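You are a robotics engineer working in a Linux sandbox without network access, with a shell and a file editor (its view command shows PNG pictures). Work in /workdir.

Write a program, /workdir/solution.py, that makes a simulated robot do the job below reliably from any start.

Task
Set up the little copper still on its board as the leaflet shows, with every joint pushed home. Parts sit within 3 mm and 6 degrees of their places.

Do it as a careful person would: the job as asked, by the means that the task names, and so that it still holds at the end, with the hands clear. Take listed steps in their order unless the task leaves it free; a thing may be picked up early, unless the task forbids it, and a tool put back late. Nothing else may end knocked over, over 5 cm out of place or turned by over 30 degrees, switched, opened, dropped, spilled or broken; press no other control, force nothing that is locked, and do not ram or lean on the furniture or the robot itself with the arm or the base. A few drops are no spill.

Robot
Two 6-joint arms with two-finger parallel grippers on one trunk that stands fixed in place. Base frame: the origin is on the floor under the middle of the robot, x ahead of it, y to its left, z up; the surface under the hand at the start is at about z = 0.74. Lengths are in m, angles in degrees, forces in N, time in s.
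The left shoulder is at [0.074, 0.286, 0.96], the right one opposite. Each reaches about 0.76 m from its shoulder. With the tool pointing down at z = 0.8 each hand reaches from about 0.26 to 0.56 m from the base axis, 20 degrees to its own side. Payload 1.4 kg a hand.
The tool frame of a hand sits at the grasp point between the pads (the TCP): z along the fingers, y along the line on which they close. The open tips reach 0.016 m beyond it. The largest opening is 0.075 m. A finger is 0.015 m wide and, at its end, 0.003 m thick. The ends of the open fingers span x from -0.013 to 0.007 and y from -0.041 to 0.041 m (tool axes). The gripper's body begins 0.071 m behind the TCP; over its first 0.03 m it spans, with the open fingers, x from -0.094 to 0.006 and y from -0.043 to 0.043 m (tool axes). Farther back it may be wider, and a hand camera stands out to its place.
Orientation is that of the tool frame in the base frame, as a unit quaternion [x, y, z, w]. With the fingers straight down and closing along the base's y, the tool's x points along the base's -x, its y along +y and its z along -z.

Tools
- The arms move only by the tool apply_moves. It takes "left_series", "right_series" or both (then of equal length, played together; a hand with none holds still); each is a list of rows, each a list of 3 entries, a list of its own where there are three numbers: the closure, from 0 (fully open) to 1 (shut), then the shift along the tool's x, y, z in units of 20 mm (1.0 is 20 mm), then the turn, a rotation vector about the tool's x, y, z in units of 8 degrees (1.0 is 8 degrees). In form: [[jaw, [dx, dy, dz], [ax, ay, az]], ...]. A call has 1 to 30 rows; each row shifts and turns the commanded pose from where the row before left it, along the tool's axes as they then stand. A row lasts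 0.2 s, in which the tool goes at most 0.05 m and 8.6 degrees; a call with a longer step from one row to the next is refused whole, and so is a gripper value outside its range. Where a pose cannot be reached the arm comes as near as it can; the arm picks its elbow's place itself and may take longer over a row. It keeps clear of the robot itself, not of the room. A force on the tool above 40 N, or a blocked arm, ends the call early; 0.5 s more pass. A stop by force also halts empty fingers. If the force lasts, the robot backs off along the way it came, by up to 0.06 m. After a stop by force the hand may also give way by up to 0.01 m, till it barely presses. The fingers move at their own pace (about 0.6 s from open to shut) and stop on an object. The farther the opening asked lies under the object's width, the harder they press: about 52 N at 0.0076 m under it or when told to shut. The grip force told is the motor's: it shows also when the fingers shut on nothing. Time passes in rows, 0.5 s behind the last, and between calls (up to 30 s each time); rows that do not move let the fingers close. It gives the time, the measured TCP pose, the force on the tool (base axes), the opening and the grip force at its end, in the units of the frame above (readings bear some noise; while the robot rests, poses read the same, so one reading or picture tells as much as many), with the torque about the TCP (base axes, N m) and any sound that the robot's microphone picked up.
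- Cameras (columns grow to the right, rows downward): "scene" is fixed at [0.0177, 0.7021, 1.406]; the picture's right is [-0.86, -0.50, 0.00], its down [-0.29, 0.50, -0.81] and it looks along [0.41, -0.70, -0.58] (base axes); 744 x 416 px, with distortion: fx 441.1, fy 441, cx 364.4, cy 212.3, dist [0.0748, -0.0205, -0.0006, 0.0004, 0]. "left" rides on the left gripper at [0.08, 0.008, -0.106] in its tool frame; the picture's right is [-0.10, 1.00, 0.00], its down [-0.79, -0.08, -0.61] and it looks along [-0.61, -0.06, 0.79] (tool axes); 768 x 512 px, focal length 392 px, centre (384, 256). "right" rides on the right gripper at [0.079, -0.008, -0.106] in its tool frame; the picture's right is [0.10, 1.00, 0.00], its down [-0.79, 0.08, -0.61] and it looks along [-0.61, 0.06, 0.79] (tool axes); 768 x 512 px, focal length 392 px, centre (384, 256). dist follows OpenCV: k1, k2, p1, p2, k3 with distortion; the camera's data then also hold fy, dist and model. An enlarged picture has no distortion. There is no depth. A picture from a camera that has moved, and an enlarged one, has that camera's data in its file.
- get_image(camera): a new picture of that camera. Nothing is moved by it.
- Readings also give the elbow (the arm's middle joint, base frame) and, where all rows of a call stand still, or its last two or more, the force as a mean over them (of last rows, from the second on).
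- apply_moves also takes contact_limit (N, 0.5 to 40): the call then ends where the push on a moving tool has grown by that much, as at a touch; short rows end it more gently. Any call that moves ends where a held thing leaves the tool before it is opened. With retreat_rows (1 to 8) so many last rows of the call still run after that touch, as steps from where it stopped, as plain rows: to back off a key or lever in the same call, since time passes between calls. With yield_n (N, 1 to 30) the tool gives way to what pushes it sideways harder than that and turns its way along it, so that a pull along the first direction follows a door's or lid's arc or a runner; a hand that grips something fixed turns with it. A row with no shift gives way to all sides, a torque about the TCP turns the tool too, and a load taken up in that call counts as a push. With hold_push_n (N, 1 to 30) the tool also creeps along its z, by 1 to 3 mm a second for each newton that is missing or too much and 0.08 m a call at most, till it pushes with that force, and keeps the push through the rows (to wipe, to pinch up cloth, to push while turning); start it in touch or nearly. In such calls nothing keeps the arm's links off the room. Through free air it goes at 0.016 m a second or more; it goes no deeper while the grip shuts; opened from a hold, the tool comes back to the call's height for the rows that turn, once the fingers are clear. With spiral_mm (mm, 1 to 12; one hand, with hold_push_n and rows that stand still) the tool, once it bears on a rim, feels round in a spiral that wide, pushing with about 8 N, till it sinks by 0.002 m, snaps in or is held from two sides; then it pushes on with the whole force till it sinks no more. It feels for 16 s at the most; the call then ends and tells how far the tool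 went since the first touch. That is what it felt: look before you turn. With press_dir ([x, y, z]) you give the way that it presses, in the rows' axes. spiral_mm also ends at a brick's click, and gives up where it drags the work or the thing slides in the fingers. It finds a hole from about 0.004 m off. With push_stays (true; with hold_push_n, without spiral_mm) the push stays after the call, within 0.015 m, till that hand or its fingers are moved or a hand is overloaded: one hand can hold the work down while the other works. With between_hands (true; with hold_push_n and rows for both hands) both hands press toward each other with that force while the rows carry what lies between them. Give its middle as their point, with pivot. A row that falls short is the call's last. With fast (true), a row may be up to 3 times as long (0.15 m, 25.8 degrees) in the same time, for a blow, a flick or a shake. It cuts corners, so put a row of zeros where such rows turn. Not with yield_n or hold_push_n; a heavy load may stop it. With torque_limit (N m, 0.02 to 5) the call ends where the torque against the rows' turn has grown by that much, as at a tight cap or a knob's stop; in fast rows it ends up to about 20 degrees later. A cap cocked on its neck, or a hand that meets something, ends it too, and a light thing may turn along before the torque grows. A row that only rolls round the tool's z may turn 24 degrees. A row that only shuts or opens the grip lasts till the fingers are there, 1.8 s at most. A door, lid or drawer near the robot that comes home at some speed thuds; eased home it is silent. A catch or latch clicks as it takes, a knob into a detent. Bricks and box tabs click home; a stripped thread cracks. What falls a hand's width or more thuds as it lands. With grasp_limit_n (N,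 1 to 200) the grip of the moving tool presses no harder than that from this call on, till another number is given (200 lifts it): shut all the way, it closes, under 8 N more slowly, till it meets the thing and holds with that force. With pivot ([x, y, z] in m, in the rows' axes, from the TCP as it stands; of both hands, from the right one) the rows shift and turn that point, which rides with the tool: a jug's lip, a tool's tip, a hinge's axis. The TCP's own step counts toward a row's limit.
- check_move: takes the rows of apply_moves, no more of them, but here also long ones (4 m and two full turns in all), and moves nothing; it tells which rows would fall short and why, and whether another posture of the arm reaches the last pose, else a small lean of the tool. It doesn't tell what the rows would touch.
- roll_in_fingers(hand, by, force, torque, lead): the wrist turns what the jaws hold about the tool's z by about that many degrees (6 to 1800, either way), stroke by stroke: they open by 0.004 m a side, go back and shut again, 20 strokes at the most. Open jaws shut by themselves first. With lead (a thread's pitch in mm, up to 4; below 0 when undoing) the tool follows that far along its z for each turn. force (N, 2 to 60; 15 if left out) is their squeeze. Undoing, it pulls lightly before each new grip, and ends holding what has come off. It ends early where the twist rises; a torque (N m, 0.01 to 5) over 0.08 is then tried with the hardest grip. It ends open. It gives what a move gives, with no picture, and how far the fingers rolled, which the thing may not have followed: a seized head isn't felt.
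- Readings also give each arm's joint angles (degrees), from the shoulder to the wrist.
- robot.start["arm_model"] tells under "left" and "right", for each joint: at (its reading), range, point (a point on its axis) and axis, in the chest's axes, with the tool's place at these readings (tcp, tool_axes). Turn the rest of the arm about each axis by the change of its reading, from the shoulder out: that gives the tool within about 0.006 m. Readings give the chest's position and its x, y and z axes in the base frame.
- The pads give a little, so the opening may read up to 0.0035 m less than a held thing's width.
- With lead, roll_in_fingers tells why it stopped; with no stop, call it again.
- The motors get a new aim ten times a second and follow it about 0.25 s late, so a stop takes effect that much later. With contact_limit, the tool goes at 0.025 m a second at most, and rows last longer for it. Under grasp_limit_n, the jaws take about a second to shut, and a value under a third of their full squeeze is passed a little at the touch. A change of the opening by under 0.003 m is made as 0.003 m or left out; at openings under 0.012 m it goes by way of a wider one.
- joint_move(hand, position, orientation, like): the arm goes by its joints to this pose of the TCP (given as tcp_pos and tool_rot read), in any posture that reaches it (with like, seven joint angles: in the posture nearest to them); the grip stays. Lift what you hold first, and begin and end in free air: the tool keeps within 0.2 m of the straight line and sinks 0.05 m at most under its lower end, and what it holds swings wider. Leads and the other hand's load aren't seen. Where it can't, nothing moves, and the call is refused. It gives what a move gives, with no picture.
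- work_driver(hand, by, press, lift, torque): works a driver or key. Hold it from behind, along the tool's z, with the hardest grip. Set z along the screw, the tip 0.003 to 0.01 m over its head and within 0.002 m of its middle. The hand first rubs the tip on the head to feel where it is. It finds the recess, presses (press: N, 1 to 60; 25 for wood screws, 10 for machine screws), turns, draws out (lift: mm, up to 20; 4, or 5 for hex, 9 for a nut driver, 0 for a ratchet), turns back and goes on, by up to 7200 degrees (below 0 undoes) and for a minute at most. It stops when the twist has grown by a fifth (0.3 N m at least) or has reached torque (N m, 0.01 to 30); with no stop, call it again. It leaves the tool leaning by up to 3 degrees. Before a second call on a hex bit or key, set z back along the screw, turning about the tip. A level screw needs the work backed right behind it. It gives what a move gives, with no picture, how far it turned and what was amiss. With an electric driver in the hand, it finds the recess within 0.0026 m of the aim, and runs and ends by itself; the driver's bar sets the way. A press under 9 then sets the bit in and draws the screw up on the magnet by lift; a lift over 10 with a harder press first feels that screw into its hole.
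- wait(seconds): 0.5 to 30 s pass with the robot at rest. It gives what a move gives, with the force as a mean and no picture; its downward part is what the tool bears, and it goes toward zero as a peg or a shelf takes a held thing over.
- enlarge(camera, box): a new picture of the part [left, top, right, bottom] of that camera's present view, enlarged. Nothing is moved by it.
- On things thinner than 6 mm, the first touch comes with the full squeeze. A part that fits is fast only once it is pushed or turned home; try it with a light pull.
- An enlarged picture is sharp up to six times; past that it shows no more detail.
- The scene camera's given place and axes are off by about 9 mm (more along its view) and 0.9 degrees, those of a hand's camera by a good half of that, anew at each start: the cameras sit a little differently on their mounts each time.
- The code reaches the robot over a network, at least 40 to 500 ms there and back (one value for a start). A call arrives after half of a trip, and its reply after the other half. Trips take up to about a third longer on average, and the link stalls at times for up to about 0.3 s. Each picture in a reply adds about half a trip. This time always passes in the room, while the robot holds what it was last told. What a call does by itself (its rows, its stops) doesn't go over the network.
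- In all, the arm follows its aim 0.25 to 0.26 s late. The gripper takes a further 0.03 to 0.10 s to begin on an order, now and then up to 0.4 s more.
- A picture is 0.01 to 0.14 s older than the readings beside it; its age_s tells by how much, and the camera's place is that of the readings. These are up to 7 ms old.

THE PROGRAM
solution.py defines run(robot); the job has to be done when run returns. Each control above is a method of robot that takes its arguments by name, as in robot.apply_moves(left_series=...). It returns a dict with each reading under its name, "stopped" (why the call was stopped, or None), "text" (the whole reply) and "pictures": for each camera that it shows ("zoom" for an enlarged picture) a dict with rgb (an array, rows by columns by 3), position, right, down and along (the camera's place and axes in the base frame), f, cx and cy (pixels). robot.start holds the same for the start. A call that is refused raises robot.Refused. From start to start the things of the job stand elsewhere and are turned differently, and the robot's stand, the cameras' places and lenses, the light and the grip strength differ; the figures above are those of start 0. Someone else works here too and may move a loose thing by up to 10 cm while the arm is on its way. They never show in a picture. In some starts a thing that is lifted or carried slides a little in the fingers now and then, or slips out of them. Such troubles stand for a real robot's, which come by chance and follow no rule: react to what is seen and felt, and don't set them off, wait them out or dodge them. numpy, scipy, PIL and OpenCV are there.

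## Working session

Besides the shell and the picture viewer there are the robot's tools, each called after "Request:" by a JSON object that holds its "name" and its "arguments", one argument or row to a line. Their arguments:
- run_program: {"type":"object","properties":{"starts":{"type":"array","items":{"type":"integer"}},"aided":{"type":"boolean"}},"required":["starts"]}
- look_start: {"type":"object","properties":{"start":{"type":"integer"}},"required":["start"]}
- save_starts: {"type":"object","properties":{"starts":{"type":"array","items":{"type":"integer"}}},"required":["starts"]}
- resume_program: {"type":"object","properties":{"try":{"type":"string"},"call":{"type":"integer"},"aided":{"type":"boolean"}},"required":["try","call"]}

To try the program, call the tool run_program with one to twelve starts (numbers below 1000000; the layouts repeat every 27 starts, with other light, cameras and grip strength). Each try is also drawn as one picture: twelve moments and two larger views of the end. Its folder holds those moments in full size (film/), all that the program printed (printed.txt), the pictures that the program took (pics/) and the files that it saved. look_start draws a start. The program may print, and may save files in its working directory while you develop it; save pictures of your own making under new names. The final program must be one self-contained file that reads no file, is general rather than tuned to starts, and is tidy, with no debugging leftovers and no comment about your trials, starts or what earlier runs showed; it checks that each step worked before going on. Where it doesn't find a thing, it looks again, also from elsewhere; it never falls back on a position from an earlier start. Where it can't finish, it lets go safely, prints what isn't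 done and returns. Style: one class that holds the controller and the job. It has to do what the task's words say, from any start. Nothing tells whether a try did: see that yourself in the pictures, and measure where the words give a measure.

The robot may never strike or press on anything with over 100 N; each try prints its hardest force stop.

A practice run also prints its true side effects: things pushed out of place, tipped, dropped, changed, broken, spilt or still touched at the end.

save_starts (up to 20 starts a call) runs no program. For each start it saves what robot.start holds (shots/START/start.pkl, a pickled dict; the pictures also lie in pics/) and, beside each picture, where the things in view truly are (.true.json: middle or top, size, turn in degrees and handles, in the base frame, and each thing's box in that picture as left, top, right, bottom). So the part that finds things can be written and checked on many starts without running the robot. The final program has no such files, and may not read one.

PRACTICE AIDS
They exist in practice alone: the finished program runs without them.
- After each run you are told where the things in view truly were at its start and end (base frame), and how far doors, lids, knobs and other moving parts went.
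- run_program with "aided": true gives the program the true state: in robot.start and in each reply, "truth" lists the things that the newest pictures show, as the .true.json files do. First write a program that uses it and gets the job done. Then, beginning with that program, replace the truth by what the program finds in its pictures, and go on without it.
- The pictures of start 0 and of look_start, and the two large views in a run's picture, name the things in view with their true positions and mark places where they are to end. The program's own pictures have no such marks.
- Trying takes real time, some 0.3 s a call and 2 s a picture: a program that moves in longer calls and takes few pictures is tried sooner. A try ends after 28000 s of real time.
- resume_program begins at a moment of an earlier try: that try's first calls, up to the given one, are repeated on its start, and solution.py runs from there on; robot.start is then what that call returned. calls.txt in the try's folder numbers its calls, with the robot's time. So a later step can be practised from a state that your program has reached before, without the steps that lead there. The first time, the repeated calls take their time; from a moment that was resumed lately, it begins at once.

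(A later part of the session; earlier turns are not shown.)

```bash
cd /workdir; cat src/84_handle.py
```

```text
    # ------------------------------------------------------------ taking and putting

    def draw_back(self, arm):
        """Draws a hand out from among the things: straight up with a part, else the freest way."""
        tool, arm.command, arm.bears = arm.tool.pose, arm.reading, False
        direction = UP if arm.holds else self.way_in(arm, tool, arm.width, self.around(arm))[1]
        lengths = np.arange(0, PARTS[arm.holds].over + 0.011 if arm.holds else APPROACH + 0.011, 0.005)
        tools = shifted(tool, np.outer(lengths, direction))
        gaps = self.gaps(arm, order_for(arm, tools)[1], tools, arm.width, self.around(arm), self.load_of(arm), alone=True)
        if (best := np.minimum(gaps, 0.022).argmax()) > 0:
            self.slide(arm, tools[best], 0.008)

    def rise(self, arm):
        """Lifts a hand straight up, as far as it is free to go, out of the spaces in which things may lie unseen."""
        heights, load = np.arange(0, 0.2, 0.01), self.load_of(arm)
        tools = shifted(arm.tool.pose, np.outer(heights, UP))
        _, q, room = order_for(arm, tools)
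        gaps, risks = (self.gaps(arm, q, tools, arm.width, things, load) for things in (self.obstacles(), self.hazards()))
        free = np.cumprod((heights == 0) | ((room > 2 * DEG) & (gaps > min(gaps[0], 0.01) - MM))) > 0
        if (best := np.where(free, np.minimum(risks + 0.01 * heights, 0.01), -1).argmax()) > 0:
            self.slide(arm, tools[best])

    def sight_part(self, arm, name):
        """Looks at a part that is about to be taken, and makes sure that it is still there."""
        thing = self.things[name]
        if thing.parent is None:
            thing.prior = table_doubt(thing.mean, 3 * MM, 3 * DEG)
        length, share = backing(self.look([arm])[1], name)
        if name in self.lost or (length > 100 and share < 0.4):
            self.lose(name)
            raise Trouble(f"the {name} is not where it was")
        return thing.pose

    def take(self, name, plan):
        """Brings the open fingers round a part, by sight, and shuts them."""
        arm, thing, grasp = plan.arm, self.things[name], plan.grasp
        thing.pose, thing.mean = thing.pose @ plan.twin, thing.mean @ plan.twin
        tool = thing.pose @ grasp.frame
        direction = self.way_in(arm, tool, open_width(grasp.width), self.around(arm))[1]
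        self.open_to(arm, open_width(grasp.width))
        with self.trying(arm, name, tool):
            self.travel(arm, shifted(tool, APPROACH * direction))
            near = shifted(self.sight_part(arm, name) @ grasp.frame, 0.018 * direction)
            self.slide(arm, near, contact_limit=12)
            self.settle(arm, near, 1.0 * MM)
            tool = self.sight_part(arm, name) @ grasp.frame
            for _ in range(2):
                self.slide(arm, tool, 0.005, contact_limit=8)
                if norm(difference(tool, arm.tool.pose)[:3]) < 3 * MM:
                    break
            else:
                raise Trouble(f"the fingers met something on their way to the {name}")
            self.settle(arm, tool, 0.8 * MM)
            self.grip(arm, name, grasp)

    def pick(self, name, plan):
        """Takes a part and lifts it. If it then hangs by the very tips, it is put back to be taken anew."""
        arm, thing, lift = plan.arm, self.things[name], self.lift_for(name)
        self.park(self.other(arm))
        self.worker = arm
        self.take(name, plan)
        self.slide(arm, shifted(arm.tool.pose, lift * UP), 0.008)
        self.look([arm])
        meant, middle = (apply(frame, plan.grasp.middle[None])[0] for frame in (inverse(plan.grasp.frame), self.things[name].mean))
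        log("on the pads", meant * 1000, "->", middle * 1000)  #DBG
        insecure = norm(middle - meant) > 3 * MM and (middle[2] > 13.5 * MM or middle[0] > 3.5 * MM)
        if insecure and thing.parent is None and name != "neck" and self.retaken.count(name) < 2:
            self.retaken.append(name)
            self.put_down(arm, thing.pose)
            raise Trouble(f"the {name} has slid in the fingers")

    def pass_on(self, arm, plan):
        """Holds a part out in the air for the other hand to take it, and lets go of it."""
        name, held, taker = arm.holds, self.things[arm.holds], self.other(arm)
        self.park(taker)
        self.travel(arm, self.tool_at(arm, plan.goal))
        self.look([arm])
        arm.holds, self.things[name] = None, body(held.pose, spread(6 * MM, 3 * DEG), body(np.eye(4)))
        try:
            self.take(name, plan.onward)
        finally:
            if not taker.holds:
                arm.holds, self.things[name] = name, held
                self.lost.discard(name)
        self.worker = taker
        self.open_and_leave(arm)
        self.look([taker])

    @contextmanager
    def trying(self, arm, name, tool):
        """Notes the tool's pose as one to avoid if the step fails while the part is still at hand."""
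        try:
            yield
        except Trouble:
            if name not in self.lost:
                arm.failures.append(tool)
            raise

    def grip(self, arm, name, grasp):
        """Shuts the fingers on a part, which from then on rides with the tool."""
        self.open_to(arm, 0.0, grasp_limit_n=grasp.force)
        self.call("wait", seconds=0.5)
        log("gripped", name, "width %.1f of %.1f" % (arm.width * 1000, grasp.width * 1000), difference(arm.tool.pose, self.things[name].pose @ grasp.frame) * 1000)  #DBG
        if not max(grasp.width - 4.5 * MM, 0.3 * grasp.width) < arm.width < grasp.width + 4 * MM:
            self.open_to(arm, open_width(grasp.width))
            raise Trouble(f"the fingers did not close on the {name} as they should")
        held = self.things[name] = body(self.things[name].pose, GRIP_DOUBT, arm.tool)
        held.mean[1, 3] -= apply(held.mean, grasp.middle[None])[0, 1]
        arm.holds, arm.grasp, arm.held_width, arm.spell = name, grasp, arm.width, arm.spell + 1

    def tool_at(self, arm, goal, height=0.0):
        """The tool's pose that has the held part at a height over the goal."""
        return shifted(goal, height * UP) @ inverse(self.things[arm.holds].mean)

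    def height_over(self, arm, goal):
        return self.things[arm.holds].pose[2, 3] - goal[2, 3]

    def lower(self, arm, goal):
        """Lowers the held part straight down to the goal's height, or till it bears on something."""
        for _ in range(3):
            drop = self.height_over(arm, goal) + 2 * MM
            if drop < 3.5 * MM or not self.slide(arm, shifted(arm.tool.pose, -drop * UP), 0.003, contact_limit=8):
                break

    def press(self, arm, depth):
        """Pushes down on the held part by sending the soft arm beyond it, and eases off again."""
        pressed = shifted(arm.reading, -depth * UP)
        self.play(arm, np.array([arm.command, *between(arm.command, pressed, 3), pressed, pressed]))
        log("pressed", arm.force, difference(arm.reading, pressed)[:3] * 1000)  #DBG
        for _ in range(2):
            self.play(arm, np.array([arm.command, arm.reading, arm.reading]))

    def open_and_leave(self, arm):
        arm.holds, arm.bears, arm.spell = None, False, arm.spell + 1
        self.open_to(arm, release_width(arm.grasp.width))
        direction = self.way_in(arm, arm.tool.pose, arm.width, self.around(arm))[1]
        self.slide(arm, shifted(arm.tool.pose, APPROACH * direction), 0.008)

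    def let_go(self, arm, thing):
        """Draws the hand away from the part that it holds, which is now thing."""
        self.things[arm.holds] = thing
        self.open_and_leave(arm)

    def put_down(self, arm, goal):
        """Sets the held part on the table."""
        name = arm.holds
        with self.trying(arm, name, self.tool_at(arm, goal)):
            self.travel(arm, self.tool_at(arm, goal, LIFT))
            self.look([arm])
            self.slide(arm, self.tool_at(arm, goal, 0.008), contact_limit=12)
            self.settle(arm, self.tool_at(arm, goal, 0.008))
        self.lower(arm, goal)
        self.let_go(arm, on_table(grounded(name, goal), 4 * MM, 4 * DEG))
        self.look([arm])

    def set_aside(self, arm):
        """Puts a held part on the table: so that it rests there if that can be done, else as it is."""
        name, frame = arm.holds, self.things[arm.holds].pose
        spots = sorted(self.free_spots(name), key=lambda spot: bearing(arm.hand, spot)[1])
        goals = [grounded(name, shifted(frame, spot - middle_of(name, frame))) for spot in spots]
        self.attempt(self.park, self.other(arm))
        for goal in ([plan.goal] if (plan := self.plan(name, aside=True)) else []) + goals:
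            if arm.holds:
                self.attempt(self.put_down, arm, goal)

    # ------------------------------------------------------------ seating

    def aligned(self, name, goal):
        """Of the poses that seat a part, the one nearest to goal."""
        seat = self.seat_of(name)
        if name in SYMMETRY:
            return min(seat @ twins(name, 1), key=lambda frame: norm(difference(frame, goal)[3:]))
        return pose(swing(goal[:3, 2], seat[:3, 2]) @ goal[:3, :3], seat[:3, 3])

    def watch(self, arm, name, goal):
        """Brings the other hand's camera to where it sees the held part and its seat.

        Gives the arms to look with and the points to look at.
        """
        watcher, spec, thing = self.other(arm), PARTS[name], self.things[name]
        points = shape_of(name).coarse
        feet = [apply(goal, points[(points[:, 2] < z + spec.entry + 0.004) & (x * points[:, 0] >= 0)]) for x, z in
                ([(1, 0.0), (-1, 0.021)] if name == "neck" else [(0, 0.0)])]
        if name == "worm":
            feet = [foot + 0.06 * UP for foot in feet]
        zone = np.vstack(feet)
        holder = unit((zone.mean(0) - (arm.tool.pose @ arm.mount)[:3, 3]))

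        def worth(view):
            across = norm(np.cross(holder, unit(zone.mean(0) - lens_of(view)[:3, 3])))
            shares = [self.shown_share(view, base, self.things[base].pose, zone) for base in bases_of(name)]
            return 1.5 * across + 3 * self.shown_share(view, name, thing.pose) + 3 * min(shares)

        self.open_to(watcher, 0.0, grasp_limit_n=10)
        tool = self.vantage(watcher, zone.mean(0) + 0.015 * UP, (15, 42), (0.24, 0.42), worth)
        if tool is not None:
            self.travel(watcher, tool)
        return Rec(arms=[arm] if tool is None else [watcher, arm], zone=zone, grip=thing.mean)

    def look_at_work(self, name, watch):
        """Looks closely at a part and its seat, and makes sure that what it goes on is still there. Gives the views."""
        views, support = self.look(watch.arms, np.vstack([watch.zone, apply(self.things[name].pose, shape_of(name).coarse)]))
        for base in ["board", *bases_of(name)]:
            length, share = backing(support, base)
            if base in self.lost or (length > 300 and share < 0.25):
                self.lose(base)
                raise Trouble(f"the {base} is not where it was")
        return views

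    def line_up(self, arm, name, goal, height, watch):
        """Holds the part straight over its seat at a height, by sight. Gives the seat as last seen."""
        for _ in range(4):
            self.settle(arm, self.tool_at(arm, goal, height))
            self.look_at_work(name, watch)
            goal = self.aligned(name, goal)
            miss = difference(shifted(goal, height * UP), self.things[name].pose)
            log("line up", name, "h %.0f" % (height * 1000), "miss", miss[:3] * 1000, miss[3:] / DEG)  #DBG
            slid = difference(inverse(self.things[name].mean), inverse(watch.grip))
            if norm(slid[:3]) > 5 * MM or norm(slid[3:]) > 8 * DEG:
                tools = np.array([self.tool_at(arm, goal, share * height) for share in (0, 0.5, 1)])
                if self.nearness(arm, tools, arm.width, self.around(arm)) > GOOD_ENOUGH:
                    raise Trouble(f"the {name} has slid in the fingers")
            if norm(miss[:2]) < 1.5 * MM and abs(miss[2]) < 3 * MM and norm(miss[3:]) < 2 * DEG:
                break
        self.settle(arm, self.tool_at(arm, goal, height), 0.4 * MM)
        return goal

    def push_home(self, arm, name, goal, watch):
        """Lowers and presses the part into its seat. Gives how far it is then seen to be off."""
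        self.lower(arm, goal)
        log("touch", dbg_height(self, name, goal), arm.force)  #DBG
        arm.bears = True
        self.press(arm, PARTS[name].press)
        dbg_latch(self, arm, name, goal, watch)  #DBG
        self.things[name].prior = GRIP_DOUBT / 4
        self.look_at_work(name, watch)
        log("seen", dbg_height(self, name, goal))  #DBG
        arm.bears = False
        return difference(self.things[name].pose, self.aligned(name, goal))

    def seat(self, arm, name, goal):
        """Puts the held part in its place and pushes it home."""
        spec = PARTS[name]
        with self.trying(arm, name, self.tool_at(arm, goal)):
            self.travel(arm, self.tool_at(arm, goal, spec.over))
            watch = self.watch(arm, name, goal)
            goal = self.line_up(arm, name, goal, spec.over, watch)
            for allowed in (3 * MM, 3 * MM, spec.entry):
                low = self.tool_at(arm, goal, spec.entry + 4 * MM)
                self.slide(arm, low, 0.005, **({"contact_limit": 10} if low[2, 3] < arm.tool.pose[2, 3] else {}))
                goal = self.line_up(arm, name, goal, spec.entry + 4 * MM, watch)
                off = self.push_home(arm, name, goal, watch)
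                if off[2] < allowed and norm(off[:2]) < 4 * MM and norm(off[3:]) < 6 * DEG:
                    break
            else:
                raise Trouble(f"the {name} does not go into its place")
            self.let_go(arm, body(self.aligned(name, goal), SEAT_DOUBT, self.things[spec.base]))
            find = self.on_seat(name, self.look_at_work(name, watch))
            if find.support > 0.35:
                self.note(find)
            else:
                self.lose(name)
            log("released", dbg_height(self, name, goal), dbg_truth(self, name))  #DBG
            if name not in self.seated:
                raise Trouble(f"the {name} does not sit as it should")

    def on_seat(self, name, views):
        """The best find of a part on its seat or a little over it."""
        near = self.things[name].pose if name in self.things and self.things[name].pose[2, 2] > 0.9 else np.eye(4)
        seat, heights = self.aligned(name, near), np.arange(0, PARTS[name].entry + 4 * MM, 3.5 * MM)
        finds = [try_place(views, name, shifted(seat, height * UP), self.known([name]), SEAT_DOUBT) for height in heights]
        find = max(finds, key=lambda find: find.support - 5 * abs(find.pose[2, 3] - seat[2, 3]))
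        log("on seat", name, "len %.0f" % find.length, " ".join("%.2f@%.1f" % (f.support, (f.pose[2, 3] - seat[2, 3]) * 1000) for f in finds), difference(find.pose, seat) * np.repeat((1000, 1 / DEG), 3))  #DBG
        return find
```

```bash
cd /workdir; cat src/70_find.py src/82_survey.py
```

```text
# ---------------------------------------------------------------- searching the table

# Poses from which the left hand surveys the table, mirrored for the right: x, y, z, heading, tilt.
SURVEY = [(0.29, 0.51, 0.95, -20, 5), (0.29, 0.32, 0.95, -40, -5), (0.45, 0.25, 0.95, -70, 0), (0.33, 0.10, 0.98, -25, 10),
          (0.31, 0.09, 0.98, 50, -5), (0.47, 0.10, 0.95, -20, 20), (0.53, 0.23, 0.95, 10, 25), (0.45, 0.46, 0.95, -10, 10),
          (0.46, 0.40, 0.95, 80, 5), (0.39, 0.47, 0.95, 90, -5), (0.27, 0.30, 0.97, 75, 0)]
CELL = 4 * MM
LEVELS = np.arange(3, 84, 9) * MM


def table_share(views, low, cells, known):
    """For a grid of levels over the table: in what share of the views the bare table shows through each cell."""
    total = np.zeros((len(LEVELS), cells[1], cells[0], 2), np.float32)
    x, y = np.meshgrid(low[0] + CELL * np.arange(cells[0]), low[1] + CELL * np.arange(cells[1]))
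    for view in views:
        hidden = view.hidden.copy()
        for name, frame, *_ in view.screens + known:
            if in_sight(view, name, frame):
                cover(view, hidden, apply(frame, shape_of(name).coarse))
        layers = np.dstack([view.table * (1 - hidden), 1 - hidden]).astype(np.float32)
        for k, level in enumerate(LEVELS):
            pixels, depth = project(view, np.stack([x, y, 0 * x + TABLE_Z + level], -1))
            weight = np.where(depth > 0.05, 0.16 / np.maximum(depth, 0.3) ** 2, 0)[..., None]
            total[k] += weight * cv2.remap(layers, np.clip(pixels, -9, 9000).astype(np.float32), None, cv2.INTER_LINEAR)
    return (total[..., 0] + 0.1) / (total[..., 1] + 0.2)


def likely_places(share, low, name, rest, count):
    """The poses, resting like rest, at which a thing would cover no table and have table round it; the best first."""
    shape = shape_of(name)
    span = 2 * np.pi / (SYMMETRY.get(name, np.inf) if is_level(rest) else 1)
    yaws = np.linspace(0, span, max(1, int(span / (10 * DEG))), endpoint=False)
    if name == "leaflet":
        yaws = np.arange(-110, -69, 2) * DEG
    half = int((norm(apply(rest, shape.coarse)[:, :2]).max() + 0.014) / CELL)
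    levels = LEVELS[LEVELS < apply(rest, shape.coarse)[:, 2].max()][:len(share)]
    z, y, x = np.meshgrid(levels, *[CELL * np.arange(-half, half + 1)] * 2, indexing="ij")
    gap = distance(shape, apply(inverse(rest), np.stack([x, y, z], -1).reshape(-1, 3))).reshape(x.shape)
    inside, shell = gap < 1.5 * MM, (gap > 4 * MM) & (gap < 13 * MM)
    kernel = np.float32(shell / shell.sum() - 1.3 * inside / inside.sum())
    scores = []
    for yaw in yaws:
        turning = cv2.getRotationMatrix2D((half, half), -yaw / DEG, 1)
        scores.append(sum(cv2.filter2D(layer, -1, cv2.warpAffine(k, turning, k.shape), borderType=cv2.BORDER_REPLICATE)
                          for layer, k in zip(share, kernel)))
    scores, found = np.array(scores), []
    for _ in range(count):
        k, row, column = np.unravel_index(scores.argmax(), scores.shape)
        place = standing(low[0] + CELL * column, low[1] + CELL * row, yaws[k]) @ rest
        found.append((scores[k, row, column], place))
        alike = abs(wrap((yaws - yaws[k]) * 2 * np.pi / (span or 1))) < 1.0
        scores[alike, max(row - 4, 0):row + 5, max(column - 4, 0):column + 5] = -9
    return found


def is_level(frame):
    return abs(frame[2, 2]) > 0.9998


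def table_doubt(frame, shift, yaw):
    """The doubt about a thing on the table; how a toppled one leans is not known well."""
    return spread(shift, 0.15 * DEG, 0.25 * MM, yaw) if is_level(frame) else spread(shift, yaw / 2, shift / 3, yaw)


def on_table(frame, shift=1.0 * MM, yaw=1.0 * DEG):
    return body(frame, table_doubt(frame, shift, yaw))


def middle_of(name, frame):
    return apply(frame, shape_of(name).middle[None])[..., 0, :]


def grounded(name, frame):
    """The pose moved up or down till the thing touches the table."""
    return shifted(frame, (TABLE_Z - apply(frame, shape_of(name).skin)[:, 2].min()) * UP)


def levelled(name, frame):
    """The pose made exact if it is nearly that of a thing standing on the table, or upside down on it."""
    level = grounded(name, pose(swing(frame[:3, 2], np.sign(frame[2, 2]) * UP) @ frame[:3, :3], frame[:3, 3]))
    return level if abs(frame[2, 2]) > np.cos(3 * DEG) and abs(level[2, 3] - frame[2, 3]) < 2 * MM else frame


def is_home(off):
    """Whether a part that is off its seat by this step counts as home."""
    return bool(norm(off[:2]) < 2.5 * MM and abs(off[2]) < 2.5 * MM and norm(off[3:]) < 4.5 * DEG)


def points_of(name, frame):
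    """A thing's surface as balls without radius."""
    return np.pad(apply(frame, shape_of(name).coarse), ((0, 0), (0, 1)))


def overlaps(name, frame, things, depth=6 * MM):
    """Whether a thing at a pose would lie in one of the things, which are (name, pose) pairs."""
    own = points_of(name, frame)
    return any(min(gap_to_things(own, [other]), gap_to_things(points_of(*other), [(name, frame)])) < -depth
               or norm(own.mean(0) - points_of(*other).mean(0)) < 2 * depth for other in things)


def encloses(name, frame, point):
    """Whether a point lies well within a thing's bounds."""
    shape = shape_of(name)
    return bool(np.all(abs(apply(inverse(frame), point[None])[0] - shape.middle) < np.multiply((0.35, 0.35, 0.5), shape.high - shape.low)))


def best_views(views, name, frame, count):
    """The views that show most of a thing."""
    points, sizes = apply(frame, shape_of(name).coarse[::3]), []
    for view in views:
        pixels, depth = project(view, points)
        sizes.append(in_picture(view, pixels, depth).mean() ** 2 / max(depth.mean(), 0.2))
    return [views[k] for k in np.argsort(sizes)[::-1][:count] if sizes[k]]


def try_place(views, name, frame, known, doubt=None, count=4):
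    """Fits a thing near a pose; the cameras give by no more than their slack. Gives a find: its pose and how well it shows."""
    views = [altered(view, carrier=body(view.carrier.pose, view.slack)) for view in best_views(views, name, frame, count)]
    thing = on_table(frame, 0.01, 15 * DEG) if doubt is None else body(frame, doubt)
    length, share = backing(fit(views, {name: thing}, (7, 6, 5, 4, 3, 2, 1.5), known) if views else {})
    return Rec(name=name, pose=thing.pose, doubt=doubt, length=length, support=share * min(1.0, length / 120))


def best_of(finds):
    """The find that shows best; one that shows little of the thing counts for less."""
    return max(finds, key=lambda find: find.support * find.length ** 0.15)


def hunt(views, name, frames, shifts, count, costs=0.0):
    """Of the poses that the frames take when each is moved by its row of shifts: the few unlike ones that fit best."""
    scores = np.array([sum((shift_scores(view, name, frame, row, 2) for view in views), 0 * row[:, 0])
                       for frame, row in zip(frames, shifts)]) / max(len(views), 1) - costs
    shape, found = shape_of(name), []
    marks = apply(frames, shape.middle + np.outer((-1, 1), shape.radius * unit(UP + (name in SYMMETRY))))
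    marks = marks[:, None] + shifts[:, :, None]
    for _ in range(count):
        best = np.unravel_index(scores.argmax(), scores.shape)
        found.append(shifted(frames[best[0]], shifts[best]))
        scores[norm(marks - marks[best]).max(-1) < min(0.25 * shape.radius, 8 * MM)] = -9
    return found


def hunt_fallen(views, name, middle, reach, known):
    """Finds of a part that lies, turned any way, on the table or on the known things within reach of a point."""
    steps, half = int(reach / CELL), int((reach + shape_of(name).radius) / CELL) + 2
    cells = np.moveaxis(np.mgrid[-half:half + 1, -half:half + 1, 0:55], 0, -1) * CELL + (*middle[:2], TABLE_Z)
    balls = np.pad(cells, [(0, 0)] * 3 + [(0, 1)])[..., None, :]
    solid = gap_to_things(balls, [(other, thing.pose) for other, thing in known.items()]) < CELL / 2
    relief = np.float32(np.where(solid, cells[..., 2], TABLE_Z).max(-1))
    grid = np.mgrid[-steps:steps + 1, -steps:steps + 1].reshape(2, -1).T
    reliefs = [relief] + [cv2.erode(relief, np.ones((3, 3)))] * bool(np.ptp(relief))
    shifts = []
    for points in apply(attitudes(name), shape_of(name).coarse):
        x, y = np.moveaxis(grid[:, None] + np.int32(np.round(points[:, :2] / CELL)) + half, -1, 0)
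        shifts.append(np.vstack([np.c_[middle[:2] + CELL * grid, (ground[x, y] - points[:, 2]).max(1)] for ground in reliefs]))
    frames = hunt(best_views(views, name, pose(position=middle), 3), name, attitudes(name), np.array(shifts), 6 + steps)
    return [try_place(views, name, frame, known, LOOSE_DOUBT) for frame in frames]


def search(views, wanted, known, middle=(0.5, 0.0), reach=(0.38, 0.76), count=4):
    """Looks in the views for things, given as (name, resting pose). Gives the finds."""
    low, cells = np.subtract(middle, reach), np.int32(2 * np.array(reach) / CELL)
    others = [(name, thing.pose) for name, thing in known.items()]
    share, finds = table_share(views, low, cells, others), []
    for name, rest in wanted:
        for score, frame in likely_places(share, low, name, rest, count):
            if score > 0.0 and not overlaps(name, frame, others, 10 * MM):
                finds.append(try_place(views, name, frame, known))
    return finds

    # ------------------------------------------------------------ finding the things

    def calibrate_mount(self, arm):
        """Measures how the camera sits on the hand, from where the fingers show in its picture."""
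        view = make_view(self.call("get_image", camera=arm.hand)["pictures"][arm.hand], None)
        view.hidden[int(0.77 * view.size[1]):] = 1
        fingers = {name: body(frame) for name, frame in hand_pieces(np.eye(4), arm.width)[:2]}
        doubt = spread(3.5 * MM, 0.4 * DEG) + np.outer(*[np.r_[6 * MM * arm.mount[:3, 2], 0, 0, 0]] * 2)
        fits = [(0.5, arm.mount)]
        for shift in np.mgrid[-6:7:4, -6:7:4, -18:19:6].reshape(3, -1).T * MM:
            view.carrier = body(arm.mount, doubt)
            view.carrier.pose = arm.mount @ pose(position=shift)
            fits.append((backing(fit([view], fingers, (8, 6, 5, 4, 3, 2, 2, 1.5)))[1], view.carrier.pose))
        log("mount", arm.hand, max(f[0] for f in fits), difference(max(fits, key=lambda pair: pair[0])[1], arm.mount) * 1000)  #DBG
        arm.mount = max(fits, key=lambda pair: pair[0])[1]

    def survey_view(self, arm, x, y, z, heading, tilt):
        """Takes a view from a pose, given for the left hand. The view keeps its own carrier and readings."""
        side = SIDE[arm.hand]
        q, _ = backward(arm.hand, pose(tool_axes(side * heading * DEG, tilt * DEG), (x, side * y, z)))
        self.follow(arm, q)
        view = self.snap(arm)
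        view.carrier = body(arm.tool.pose, arm.tool.prior)
        view.arm, view.q, view.reading = arm, arm.q, arm.reading
        return view

    def adjust(self, views, reaches):
        """Fits survey views and the things found so far, and learns the arms' errors from them."""
        for arm in self.arms.values():
            arm.sightings = [s for s in arm.sightings if s.spell >= 0]
        support = fit(views, self.things, reaches)
        for k, view in enumerate(views):
            length, share = backing({key: v for key, v in support.items() if key[0] == k})
            view.good = length > 200 and share > 0.45
            if view.good:
                view.arm.sightings.append(sighting(view.q, -1, view.reading, view.carrier))
        for arm in self.arms.values():
            learn_faults(arm)
            self.predict(arm)
        for view in views:
            expected = nudged(view.reading, pose_error(view.arm, view.q))
            view.carrier.mean, view.carrier.prior = expected, 2 * pose_doubt(view.arm, view.q)
            if not view.good:
                view.carrier.pose = expected.copy()
        return support

    def survey(self):
        """Looks over the whole table with both hands' cameras."""
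        views = []
        for arm in self.arms.values():
            self.park(self.other(arm))
            self.calibrate_mount(arm)
            self.open_to(arm, 0.0, grasp_limit_n=10)
            views += [self.survey_view(arm, *place) for place in SURVEY]
        return views

    def find_board(self, views):
        """Finds the board while the cameras' poses are still in doubt, and corrects them by it."""
        low, best = np.array([0.12, -0.6]), Rec(support=0.0)
        for _, frame in likely_places(table_share(views, low, (160, 300), []), low, "board", np.eye(4), 4):
            trial = Rec(views=[altered(view, carrier=body(view.carrier.pose, view.carrier.prior)) for view in views],
                        board=on_table(frame, 0.02, 8 * DEG))
            showing = [view for view in trial.views if self.shown_share(view, "board", frame) > 0.4]
            for view in showing:
                aim(view, {"board": trial.board}, 50, 4)
            if showing:
                trial.support = backing(fit(showing, {"board": trial.board}, (12, 10, 8, 6, 4, 3, 2, 1.5)))[1]
                best = max(best, trial, key=lambda t: t.support)
        if best.support < 0.4:
            raise Trouble("the board is not to be seen")
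        self.things["board"] = best.board
        for view, fitted in zip(views, best.views):
            view.carrier.pose = fitted.carrier.pose
        self.adjust(views, (3, 2, 1.5))

    def accept(self, finds, least):
        """Takes over, the best first, the finds that show well enough and lie where nothing else does."""
        log("finds", " ".join("%s %.2f(%.0f)" % (f.name[:5], f.support, lean_of(f.pose) / DEG) for f in sorted(finds, key=lambda find: -find.support)[:16]))  #DBG
        for find in sorted(finds, key=lambda find: -find.support):
            others = [(name, thing.pose) for name, thing in self.known().items()]
            if find.support > least and find.name not in self.known() and not overlaps(find.name, find.pose, others) \
                    and not any(encloses(*other, middle_of(find.name, find.pose)) for other in others):
                self.put_on_record(find.name, on_table(find.pose, 5 * MM, 4 * DEG))

    def put_on_record(self, name, thing):
        """Notes a thing's new place; the parts that sit on it have gone along."""
        old, self.things[name] = self.things.get(name), thing
        self.lost.discard(name)
        for other, child in list(self.things.items()):
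            if old is not None and child.parent is old:
                self.put_on_record(other, body(thing.pose @ child.mean, child.prior, thing))

    def in_holder(self, views):
        """The best find of the neck in its holder, which may have been seen the wrong way round."""
        places = self.things["pipe holder"].pose @ pose(rot(2, (0, np.pi))) @ NECK_IN_HOLDER
        return best_of(try_place(views, "neck", place, {}) for place in places)

    def find_things(self, views):
        """Finds all the things in the survey's views; each round corrects the cameras' poses for the next."""
        self.find_board(views)
        for least in (0.33, 0.36, 0.36):
            wanted = [(name, np.eye(4)) for name in [*PARTS, *FIXTURES] if name not in [*self.things, "neck"]]
            self.accept(search(views, wanted, self.things), least)
            if "pipe holder" in self.things and "neck" not in self.things:
                neck = self.in_holder(views).pose
                self.put_on_record("neck", on_table(neck, 5 * MM, 4 * DEG))
                self.put_on_record("pipe holder", on_table(neck @ inverse(NECK_IN_HOLDER), 5 * MM, 4 * DEG))
            for view in views:
                if not view.good:
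                    aim(view, self.things, 12, 2)
            support = self.adjust(views, (6, 4, 3, 2, 1.5))
            log("shares", " ".join("%s %.0f/%.2f" % (n[:5], *backing(support, n)) for n in self.things))  #DBG
            self.things = {name: thing for name, thing in self.things.items() if all(np.greater(backing(support, name), (300, 0.35)))}
        self.remember(self.things, support)
        self.find_bulk(views)
        self.searching = False
        dbg_survey(self, views)  #DBG

    def find_bulk(self, views):
        """Finds the edge of the arms' platform, and the leaflet and the bottles from where they hide the table."""
        frames, shifts = pose(rot(2, np.arange(-4, 4.1, 0.5) * DEG), (0, 0, TABLE_Z)), np.outer(np.arange(-20, 21, 2) * MM, X)
        platform = hunt(views, "platform", frames, np.tile(shifts, (len(frames), 1, 1)), 1)[0]
        log("platform", platform[:2, 3] * 1000, yaw_of(platform) / DEG)  #DBG
        low, others = np.array([0.5, -0.8]), [(name, thing.pose) for name, thing in self.things.items()]
        self.bulk, share = [("platform", platform)], table_share(views, low, (125, 400), others)
        for name, sought, levels in (("leaflet", "leaflet", 1), ("bottles", "bottle", 3)):
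            for score, frame in likely_places(share[:levels], low, sought, np.eye(4), 5):
                if score > 0.2 and frame[0, 3] > 0.62 and not overlaps(sought, frame, self.obstacles(), 0.02):
                    self.bulk.append((name, frame))
                    log("bulk", name, "%.2f" % score, frame[:2, 3], round(yaw_of(frame) / DEG))  #DBG
                    break

    # ------------------------------------------------------------ finding a thing again

    def shown_spots(self, view, spots):
        """Which of the spots on the table a view shows."""
        hidden = view.hidden.copy()
        for name, frame, *_ in view.screens + [(name, thing.pose) for name, thing in self.known(["board"]).items()]:
            cover(view, hidden, apply(frame, shape_of(name).coarse))
        pixels, depth = project(view, spots)
        return in_picture(altered(view, hidden=hidden), pixels, depth) * np.minimum(0.35 / abs(depth), 1)

    def new_views(self, point, ranges, worth, views, focus=None):
        """Looks at a point from a side that the views so far lack. Gives a wide view, and a close one of the focus."""
        arm = min(self.arms.values(), key=lambda arm: bearing(arm.hand, point)[1] - 0.08 * (arm is self.worker) + bool(arm.holds))
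        eyes = np.reshape([lens_of(view)[:3, 3] for view in views], (-1, 3))
        self.park(self.other(arm))
        self.open_to(arm, 0.0, grasp_limit_n=10)
        tool = self.vantage(arm, point, (25, 75), ranges,
                            lambda view: 4 * worth(view) + 12 * norm(eyes - lens_of(view)[:3, 3]).min(initial=0.15))
        if tool is None:
            return []
        self.travel(arm, tool)
        return [altered(view, carrier=body(arm.tool.pose), slack=arm.tool.cov + spread(0.3 * MM, 0.08 * DEG))
                for view in self.look([arm], focus)[0]]

    def refind(self, name):
        """Finds a thing that is lost or missing; meanwhile the hands keep high, since it may lie anywhere."""
        self.searching = True
        try:
            for arm in self.arms.values():
                self.rise(arm)
            finds = [find for find in self.look_round(name) if find.support > 0.4]
        finally:
            self.searching = False
        if not finds:
            raise Trouble(f"the {name} is nowhere to be seen")
        self.note(best_of(finds))
        log("REFOUND", name, self.things[name].pose[:3, 3] * 1000, "lean %.0f" % (lean_of(self.things[name].pose) / DEG), dbg_truth(self, name))  #DBG

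    def look_round(self, name):
        """Looks for a thing round its last place first, then farther and farther off. Gives the finds examined."""
        spots = np.array([(x, y, TABLE_Z + 0.01) for x in np.arange(0.17, 0.8, 0.03) for y in np.arange(-0.66, 0.67, 0.03)])
        hope, views, examined = np.full(len(spots), 0.015), [], []
        if name in self.things:
            hope += np.exp(-np.square(norm((spots - self.things[name].pose[:3, 3])[:, :2]) / 0.11))
        for count in range(1, 17):
            point = spots[(np.exp(-np.square(norm(spots[:, None] - spots) / 0.08)) @ hope).argmax()]
            new = self.new_views(point, (0.26, 0.5), lambda view: self.shown_spots(view, spots) @ hope / hope.sum(), views)
            hope *= 1 - 0.55 * (self.shown_spots(new[0], spots) if new else norm(spots - point) < 0.1)
            views += new
            if len(views) > 2 and (count < 6 or count % 2 == 0):
                tried = [(find.name, find.pose) for find in examined]
                finds = [find for find in self.seek(name, views, count < 6) if not overlaps(name, find.pose, tried, 2 * MM)]
                examined += [self.examine(best_of(finds))] if finds else []
                if examined and examined[-1].support > 0.52:
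                    break
        return examined

    def likely(self, finds, known):
        """The finds that show fairly well and lie where nothing else does."""
        others = [(name, thing.pose) for name, thing in known.items() if name != "pipe holder"]
        log("finds", " ".join("%.2f(%.0f)" % (f.support, lean_of(f.pose) / DEG) for f in sorted(finds, key=lambda find: -find.support)[:12]))  #DBG
        return [find for find in finds if find.support > 0.3 and not overlaps(find.name, find.pose, others)]

    def seek(self, name, views, thorough):
        """Tries a thing in its old place, on its seat and all over the table; if thorough, also on other things near by."""
        known = self.known(self.seated if name == "board" else ())
        finds = search(views, [(name, rest) for rest in resting_poses(name)], known)
        if name in PARTS and finds:
            finds += hunt_fallen(views, name, middle_of(name, best_of(finds).pose), 0.016, known)
        if name in self.things:
            finds.append(try_place(views, name, self.things[name].pose, known, LOOSE_DOUBT if name in PARTS else None))
        if name == "neck" and "pipe holder" in known:
            finds.append(self.in_holder(views))
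        if self.has_base(name):
            finds.append(self.on_seat(name, views))
        if thorough and name in PARTS and name in self.things and max(find.support for find in finds) < 0.6:
            finds += hunt_fallen(views, name, middle_of(name, self.things[name].pose), 0.072, known)
        return self.likely(finds, known)

    def examine(self, find):
        """Looks closely at a find from three sides. Gives what fits best there."""
        name, views, middle = find.name, [], middle_of(find.name, find.pose)
        points = middle + (shape_of(name).radius + 0.01) * BALL
        for _ in range(3):
            views += self.new_views(middle, (0.22, 0.42), lambda view: self.shown_share(view, name, find.pose), views, points)
        known = self.known(self.seated if name == "board" else ())
        wide = [view for view in views if view.f < 1.2 * self.arms["left"].focal]
        finds = [try_place(wide, name, find.pose, known, find.doubt)]
        if name in PARTS:
            finds += hunt_fallen(wide, name, middle, 0.02, known)
        finds = [try_place(views, name, other.pose, known, other.doubt, 6) for other in finds]
        dbg_examined(self, views, best_of(finds))  #DBG
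        return best_of(self.likely(finds, known) or [altered(find, support=0.0)])

    def has_base(self, name):
        return name in PARTS and set(bases_of(name)) <= {"board", *self.seated}

    def note(self, find):
        """Records where a thing was found: home on its base, askew on it, or lying loose."""
        name, frame = find.name, find.pose
        off = difference(frame, self.aligned(name, frame)) if self.has_base(name) else np.ones(6)
        if norm(off[:2]) < 0.02 and -5 * MM < off[2] < PARTS[name].over:
            doubt = spread(0.5 * MM, 0.3 * DEG) if is_home(off) else SEAT_DOUBT
            self.put_on_record(name, body(frame, doubt, self.things[PARTS[name].base]))
            self.seated += [name] * (is_home(off) and name not in self.seated)
        else:
            self.put_on_record(name, on_table(levelled(name, frame), 3 * MM, 3 * DEG))
```

```bash
cd /workdir; cat src/95_debug.py dev/build.py dev/l.sh dev/common.py
```

```text
#DBG<
import os, pickle, time, traceback
np.set_printoptions(precision=2, suppress=True, linewidth=200)
NAMES = {'still board': 'board', 'spirit burner': 'burner', 'iron furnace': 'furnace', 'copper boiler': 'boiler', 'herb sieve': 'sieve', 'copper dome': 'dome', 'tasting cup': 'cup', 'tub stand': 'stand', 'cooling tub': 'tub', 'copper worm': 'worm', 'swan neck': 'neck', 'thermometer': 'thermometer', 'pipe holder': 'pipe holder', 'thermometer holder': 'block', 'leaflet': 'leaflet'}
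D = Rec(calls=0, truth={}, t=0, looks=0, tape=[], quiet=False, draw=True, t0=time.time(), pics=0, push=[])


def log(*a):
    line = "[%d %.0fs] " % (D.calls, D.t) + " ".join(str(np.array(x)) if isinstance(x, (list, tuple)) and x and isinstance(x[0], float) else str(x) for x in a)
    if D.quiet:
        print(line)
    else:
        open("log.txt", "a").write(line + "\n")


def dbg_call(B, control, arguments, reply):
    D.calls += 1
    D.t = reply.get("t", D.t)
    for t in reply.get("truth") or []:
        if t["centre"][1] > -0.8 or t["name"] != "leaflet":
            D.truth[NAMES.get(t["name"], t["name"])] = dict(t, call=D.calls)
    if not D.quiet:
        D.tape.append((control, {k: v for k, v in arguments.items() if "series" not in k},
                       {**{k: v for k, v in reply.items() if k != "pictures"},
                        "pictures": {c: {k: v for k, v in p.items() if k != "rgb"} for c, p in (reply.get("pictures") or {}).items()}}))
    extra = [l for l in reply["text"].splitlines() if not l.startswith(("t:", "left_", "right_", "chest", "truth", "picture", "left joints", "right joints", "stops so far", "stopped in"))]
    if control in ("apply_moves", "wait") and (reply["stopped"] or extra):
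        log("   call", control, {k: v for k, v in arguments.items() if "series" not in k}, "stopped:", (reply["stopped"] or "")[:110], "|", " / ".join(extra)[:400])


def dbg_draw(view, things, scale=1.0):
    im = np.uint8(255 * (np.clip(view.image[..., ::-1], 0, 255) / 255) ** 0.75)
    im[view.hidden > 0] = im[view.hidden > 0] // 2 + np.uint8([0, 0, 40])
    im = cv2.resize(im, None, fx=scale, fy=scale, interpolation=cv2.INTER_CUBIC)
    near = {n: b for n, b in things.items() if in_sight(view, n, b.pose)}
    for n, b in near.items():
        e = visible_edges(view, n, b.pose, [(m, c.pose, 2e-4) for m, c in near.items() if m != n])
        if len(e.index):
            for p, r in zip((edges_in_view(view, e, b.pose)[0] + .5) * scale - .5, e.rim):
                cv2.circle(im, tuple(int(v) for v in np.round(p * 16)), 11, (0, 255, 0) if r else (255, 0, 255), -1, cv2.LINE_AA, 4)
    return im


def dbg_tile(ims, cols, out):
    w, h = max(i.shape[1] for i in ims), max(i.shape[0] for i in ims)
    W = np.zeros((h * ((len(ims) + cols - 1) // cols), w * cols, 3), np.uint8)
    for k, i in enumerate(ims):
        W[k // cols * h:k // cols * h + i.shape[0], k % cols * w:k % cols * w + i.shape[1]] = i
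    cv2.imwrite(out, W, [cv2.IMWRITE_JPEG_QUALITY, 85])


def dbg_truth(B, name):
    t, b = D.truth.get(name), D.truth.get("board")
    if not t or not b:
        return ""
    rel = rot(2, -b["yaw"] * DEG) @ (np.array(t["centre"]) - b["centre"]) * 1000
    est = ""
    if name in B.things:
        c = apply(inverse(B.things["board"].pose) @ B.things[name].pose, shape_of(name).middle[None])[0] * 1000
        est = " est %s lean %.1f" % (c[:2], lean_of(B.things[name].pose) / DEG)
    return "TRUE(%d) %s rel %s z %s tilt %s yaw %s%s" % (t["call"], name, rel[:2], (np.array(t["foot_top_z"]) - .74) * 1000, t["tilt"], t["yaw"], est)


def dbg_look(B, arms, views, things, support):
    D.looks += 1
    text = " ".join("%s:%.0f/%.2f" % (n[:4], *backing(support, n)) for n in things if backing(support, n)[0] > 20)
    log("look %d" % D.looks, [a.hand for a in arms], text)
    for a in arms:
        d = difference(a.tool.pose, a.tool.mean)
        log("     ", a.hand, "surprise", d[:3] * 1000, d[3:] / DEG, "F", a.force, "w %.1f" % (a.width * 1000))
        if a.holds:
            th = B.things[a.holds]
            d = difference(inverse(a.tool.pose) @ th.pose, th.mean)
            log("      grip change", d[:3] * 1000, d[3:] / DEG, "sd", np.sqrt(np.diag(th.cov))[:3] * 1000, np.sqrt(np.diag(th.cov))[3:] / DEG, dbg_truth(B, a.holds))
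    if D.draw:
        dbg_tile([dbg_draw(v, things) for v in views], 2 if len(views) > 1 else 1, "look%03d.jpg" % D.looks)


def dbg_plan(B, name, best):
    t0, t1 = B.things[name].pose @ best.twin @ best.grasp.frame, best.goal @ best.grasp.frame
    log("plan", name, best.arm.hand, best.to, "cost %.2f" % best.cost, "grasp", best.grasp.middle * 1000, "w %.0f" % (best.grasp.width * 1000), "pad", apply(inverse(best.grasp.frame), best.grasp.middle[None])[0] * 1000,
        "tilt %.0f" % (np.arccos(-t0[2, 2]) / DEG), "q", backward(best.arm.hand, t0)[0].round(2) / DEG // 1, "->", backward(best.arm.hand, t1)[0] / DEG // 1, "goal", best.goal[:3, 3], "lean %.0f" % (lean_of(best.goal) / DEG))


def dbg_examined(B, views, find):
    D.looks += 1
    log("examined", find.name, "%.2f/%.0f" % (find.support, find.length), "picture", D.looks, middle_of(find.name, find.pose) * 1000, "lean %.0f" % (lean_of(find.pose) / DEG), D.truth.get(find.name, {}).get("centre"), D.truth.get(find.name, {}).get("tilt"))
    if D.draw and views:
        dbg_tile([dbg_draw(v, {**B.known(), find.name: body(find.pose)}) for v in views[:6]], 2, "look%03d.jpg" % D.looks)


def dbg_survey(B, views):
    if D.draw:
        dbg_tile([dbg_draw(v, {**B.things, **{n: body(f) for n, f in B.bulk}}, 0.66) for v in views], 4, "survey.jpg")
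    log("missing", [n for n in [*PARTS, *FIXTURES] if n not in B.things], "lost", B.lost)


def dbg_height(B, name, goal):
    d = difference(B.things[name].pose, B.aligned(name, goal))
    return "off %s %s" % (d[:3] * 1000, d[3:] / DEG)


def dbg_latch(B, arm, name, goal, watch):
    if not globals().get("LATCH"):
        return
    for depth in (0, 16):
        if depth:
            B.lower(arm, goal)
            B.press(arm, depth * MM)
        B.call("get_image", camera=watch.arms[0].hand)
        log("LATCH before pull", depth, arm.force, dbg_truth(B, name), dbg_truth(B, PARTS[name].base))
        first = arm.reading
        for k in range(3):
            target = shifted(arm.command, 2.5 * MM * UP)
            B.play(arm, np.array([arm.command, target, target, target]))
            log("LATCH pull", k, arm.force, difference(arm.reading, first)[:3] * 1000)
        B.call("get_image", camera=watch.arms[0].hand)
        log("LATCH after pull", depth, arm.force, dbg_truth(B, name), dbg_truth(B, PARTS[name].base))
    B.lower(arm, goal)
    B.press(arm, 4 * MM)


def dbg_save(B, name):
    if not D.quiet:
        log("===== %s (resume at call %d)" % (name, D.calls))
        pickle.dump(({k: v for k, v in vars(B).items() if k != "robot"}, D.truth, D.calls, D.looks), open("state_%s.pkl" % name, "wb"))


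def dbg_resume(B):
    if "RESUME" not in globals():
        return False
    import base64, zlib
    state, D.truth, D.calls, D.looks = pickle.loads(zlib.decompress(base64.b64decode(RESUME)))
    vars(B).update(state)
    return True


def dbg_run(B):
    try:
        B.work()
    except Exception:
        log(traceback.format_exc())
        print(traceback.format_exc()[-600:])
    print("; ".join(l.split("] ", 1)[1].strip()[8:90] for l in open("log.txt") if "TROUBLE" in l)[:700])
    log("end; real %.0f s, cpu %.0f s" % (time.time() - D.t0, time.process_time()))
    pickle.dump((D.tape, {k: v for k, v in B.robot.start.items() if k != "pictures"}, {c: {k: v for k, v in p.items() if k != "rgb"} for c, p in B.robot.start["pictures"].items()}), open("tape.pkl", "wb"))
#DBG>
import glob,sys,re
def source(debug=True,extra=None,upto='99'):
    out=''
    for f in sorted(glob.glob('/workdir/src/*.py')):
        if f.split('/')[-1][:2]<=upto: out+=open(f).read()
    if not debug:
        out=re.sub(r'(?ms)^[ ]*#DBG<\n.*?#DBG>\n','',out)
        out=''.join(l for l in out.splitlines(True) if not l.rstrip().endswith('#DBG'))
    if extra: out+='\n'+open(extra).read()
    return out
def load(upto='99',extra=None):
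    import importlib.util
    import os
    p=f'/tmp/sol_{os.getpid()}.py';open(p,'w').write(source(True,extra,upto))
    sp=importlib.util.spec_from_file_location('sol',p);m=importlib.util.module_from_spec(sp);sp.loader.exec_module(m);return m
if __name__=='__main__':
    a=sys.argv[1:]
    text=source('final' not in a,next((x for x in a if x.endswith('.py')),None))
    for x in a:
        if x.endswith('.pkl'):
            import base64,zlib
            text+='\nRESUME=%r\n'%base64.b64encode(zlib.compress(open(x,'rb').read()))
    open('/workdir/solution.py','w').write(text)
#!/bin/bash
# l.sh run part [pattern]
awk -v p="$2" '/=====/{on=($4==p)} on' /workdir/runs/$1/log.txt | grep -E "${3:-.}" | sed -E 's/ +/ /g; s/\[ /[/g; s/stopped: stopped in //; s/the force on the tool changed.*/touch/' | cut -c1-${W:-200}
import sys,json,glob,time,pickle,os; sys.path.insert(0,'/workdir/dev')
import numpy as np,cv2
import build
from truth import truth
S=build.load()
np.set_printoptions(precision=2,suppress=True,linewidth=170)
NAMES={'still board':'board','spirit burner':'burner','iron furnace':'furnace','copper boiler':'boiler','herb sieve':'sieve','copper dome':'dome','tasting cup':'cup','tub stand':'stand','cooling tub':'tub','copper worm':'worm','swan neck':'neck','thermometer':'thermometer','pipe holder':'pipe holder','thermometer holder':'block','leaflet':'leaflet'}
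def pic(f):
    d=json.load(open(f[:-4]+'.json'));d['rgb']=cv2.imread(f)[...,::-1].copy();return d
def true_poses(s):
    out={}
    for n,t in truth(s).items():
        if n in NAMES and NAMES[n] in S.SHAPES:
            out[NAMES[n]]=S.standing(*t['centre'][:2],np.radians(t['yaw']),t['foot_top_z'][0]-.74)
    return out
def tile(ims,cols,out):
    w=max(i.shape[1] for i in ims);h=max(i.shape[0] for i in ims)
    W=np.zeros((h*((len(ims)+cols-1)//cols),w*cols,3),np.uint8)
    for k,i in enumerate(ims): W[k//cols*h:k//cols*h+i.shape[0],k%cols*w:k%cols*w+i.shape[1]]=i
    cv2.imwrite(out,W)
class Fake:
    class Refused(Exception): pass
    def __init__(s,n): s.start=pickle.load(open(f'/workdir/shots/{n}/start.pkl','rb'))
class End(BaseException): pass
class Replay:
    """Gives the replies of an earlier try in order. loose: pictures are matched in order, other calls get the readings before the next picture."""
    class Refused(Exception): pass
    def __init__(s,run,stop=None,loose=False):
        s.dir=f'/workdir/runs/{run}';s.tape,start,pics=pickle.load(open(s.dir+'/tape.pkl','rb'))
        s.files=sorted(glob.glob(s.dir+'/pics/*.png'));s.k=0;s.stop=stop;s.loose=loose
        s.start=dict(start,pictures={c:dict(p,rgb=np.zeros((512,768,3),np.uint8)) for c,p in pics.items()})
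        s.files=[f for f in s.files if not f.split('/')[-1].startswith('000')]
        s.number={};n=0
        for i,t in enumerate(s.tape):
            for c in t[2]['pictures']: s.number[i,c]=n;n+=1
        assert n==len(s.files),(n,len(s.files))
    def reply(s,i):
        r=s.tape[i][2]
        return dict(r,pictures={c:dict(p,rgb=cv2.imread(s.files[s.number[i,c]])[...,::-1].copy()) for c,p in r['pictures'].items()})
    def __getattr__(s,name):
        def f(**a):
            if s.k>=len(s.tape) or (s.stop and s.k>=s.stop): raise End()
            if s.loose:
                j=next((j for j in range(s.k,len(s.tape)) if s.tape[j][0] in('get_image','enlarge')),None)
                if j is None: raise End()
                if name in('get_image','enlarge'): s.k=j+1;return s.reply(j)
                i=max([i for i in range(j) if s.tape[i][2].get('left_tcp_pos') is not None],default=None)
                return dict(s.start if i is None else s.tape[i][2],pictures={},stopped=None)
            if s.tape[s.k][0]!=name: print('DIVERGED at',s.k,name,s.tape[s.k][0]);raise End()
            s.k+=1;return s.reply(s.k-1)
        return f
def replay(run,stop=None,loose=False,draw=False):
    S.D.quiet=True;S.D.draw=draw;B=S.StillBuilder(Replay(run,stop,loose))
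    try: B.work()
    except End: pass
    except Exception:
        import traceback;traceback.print_exc()
    return B
```

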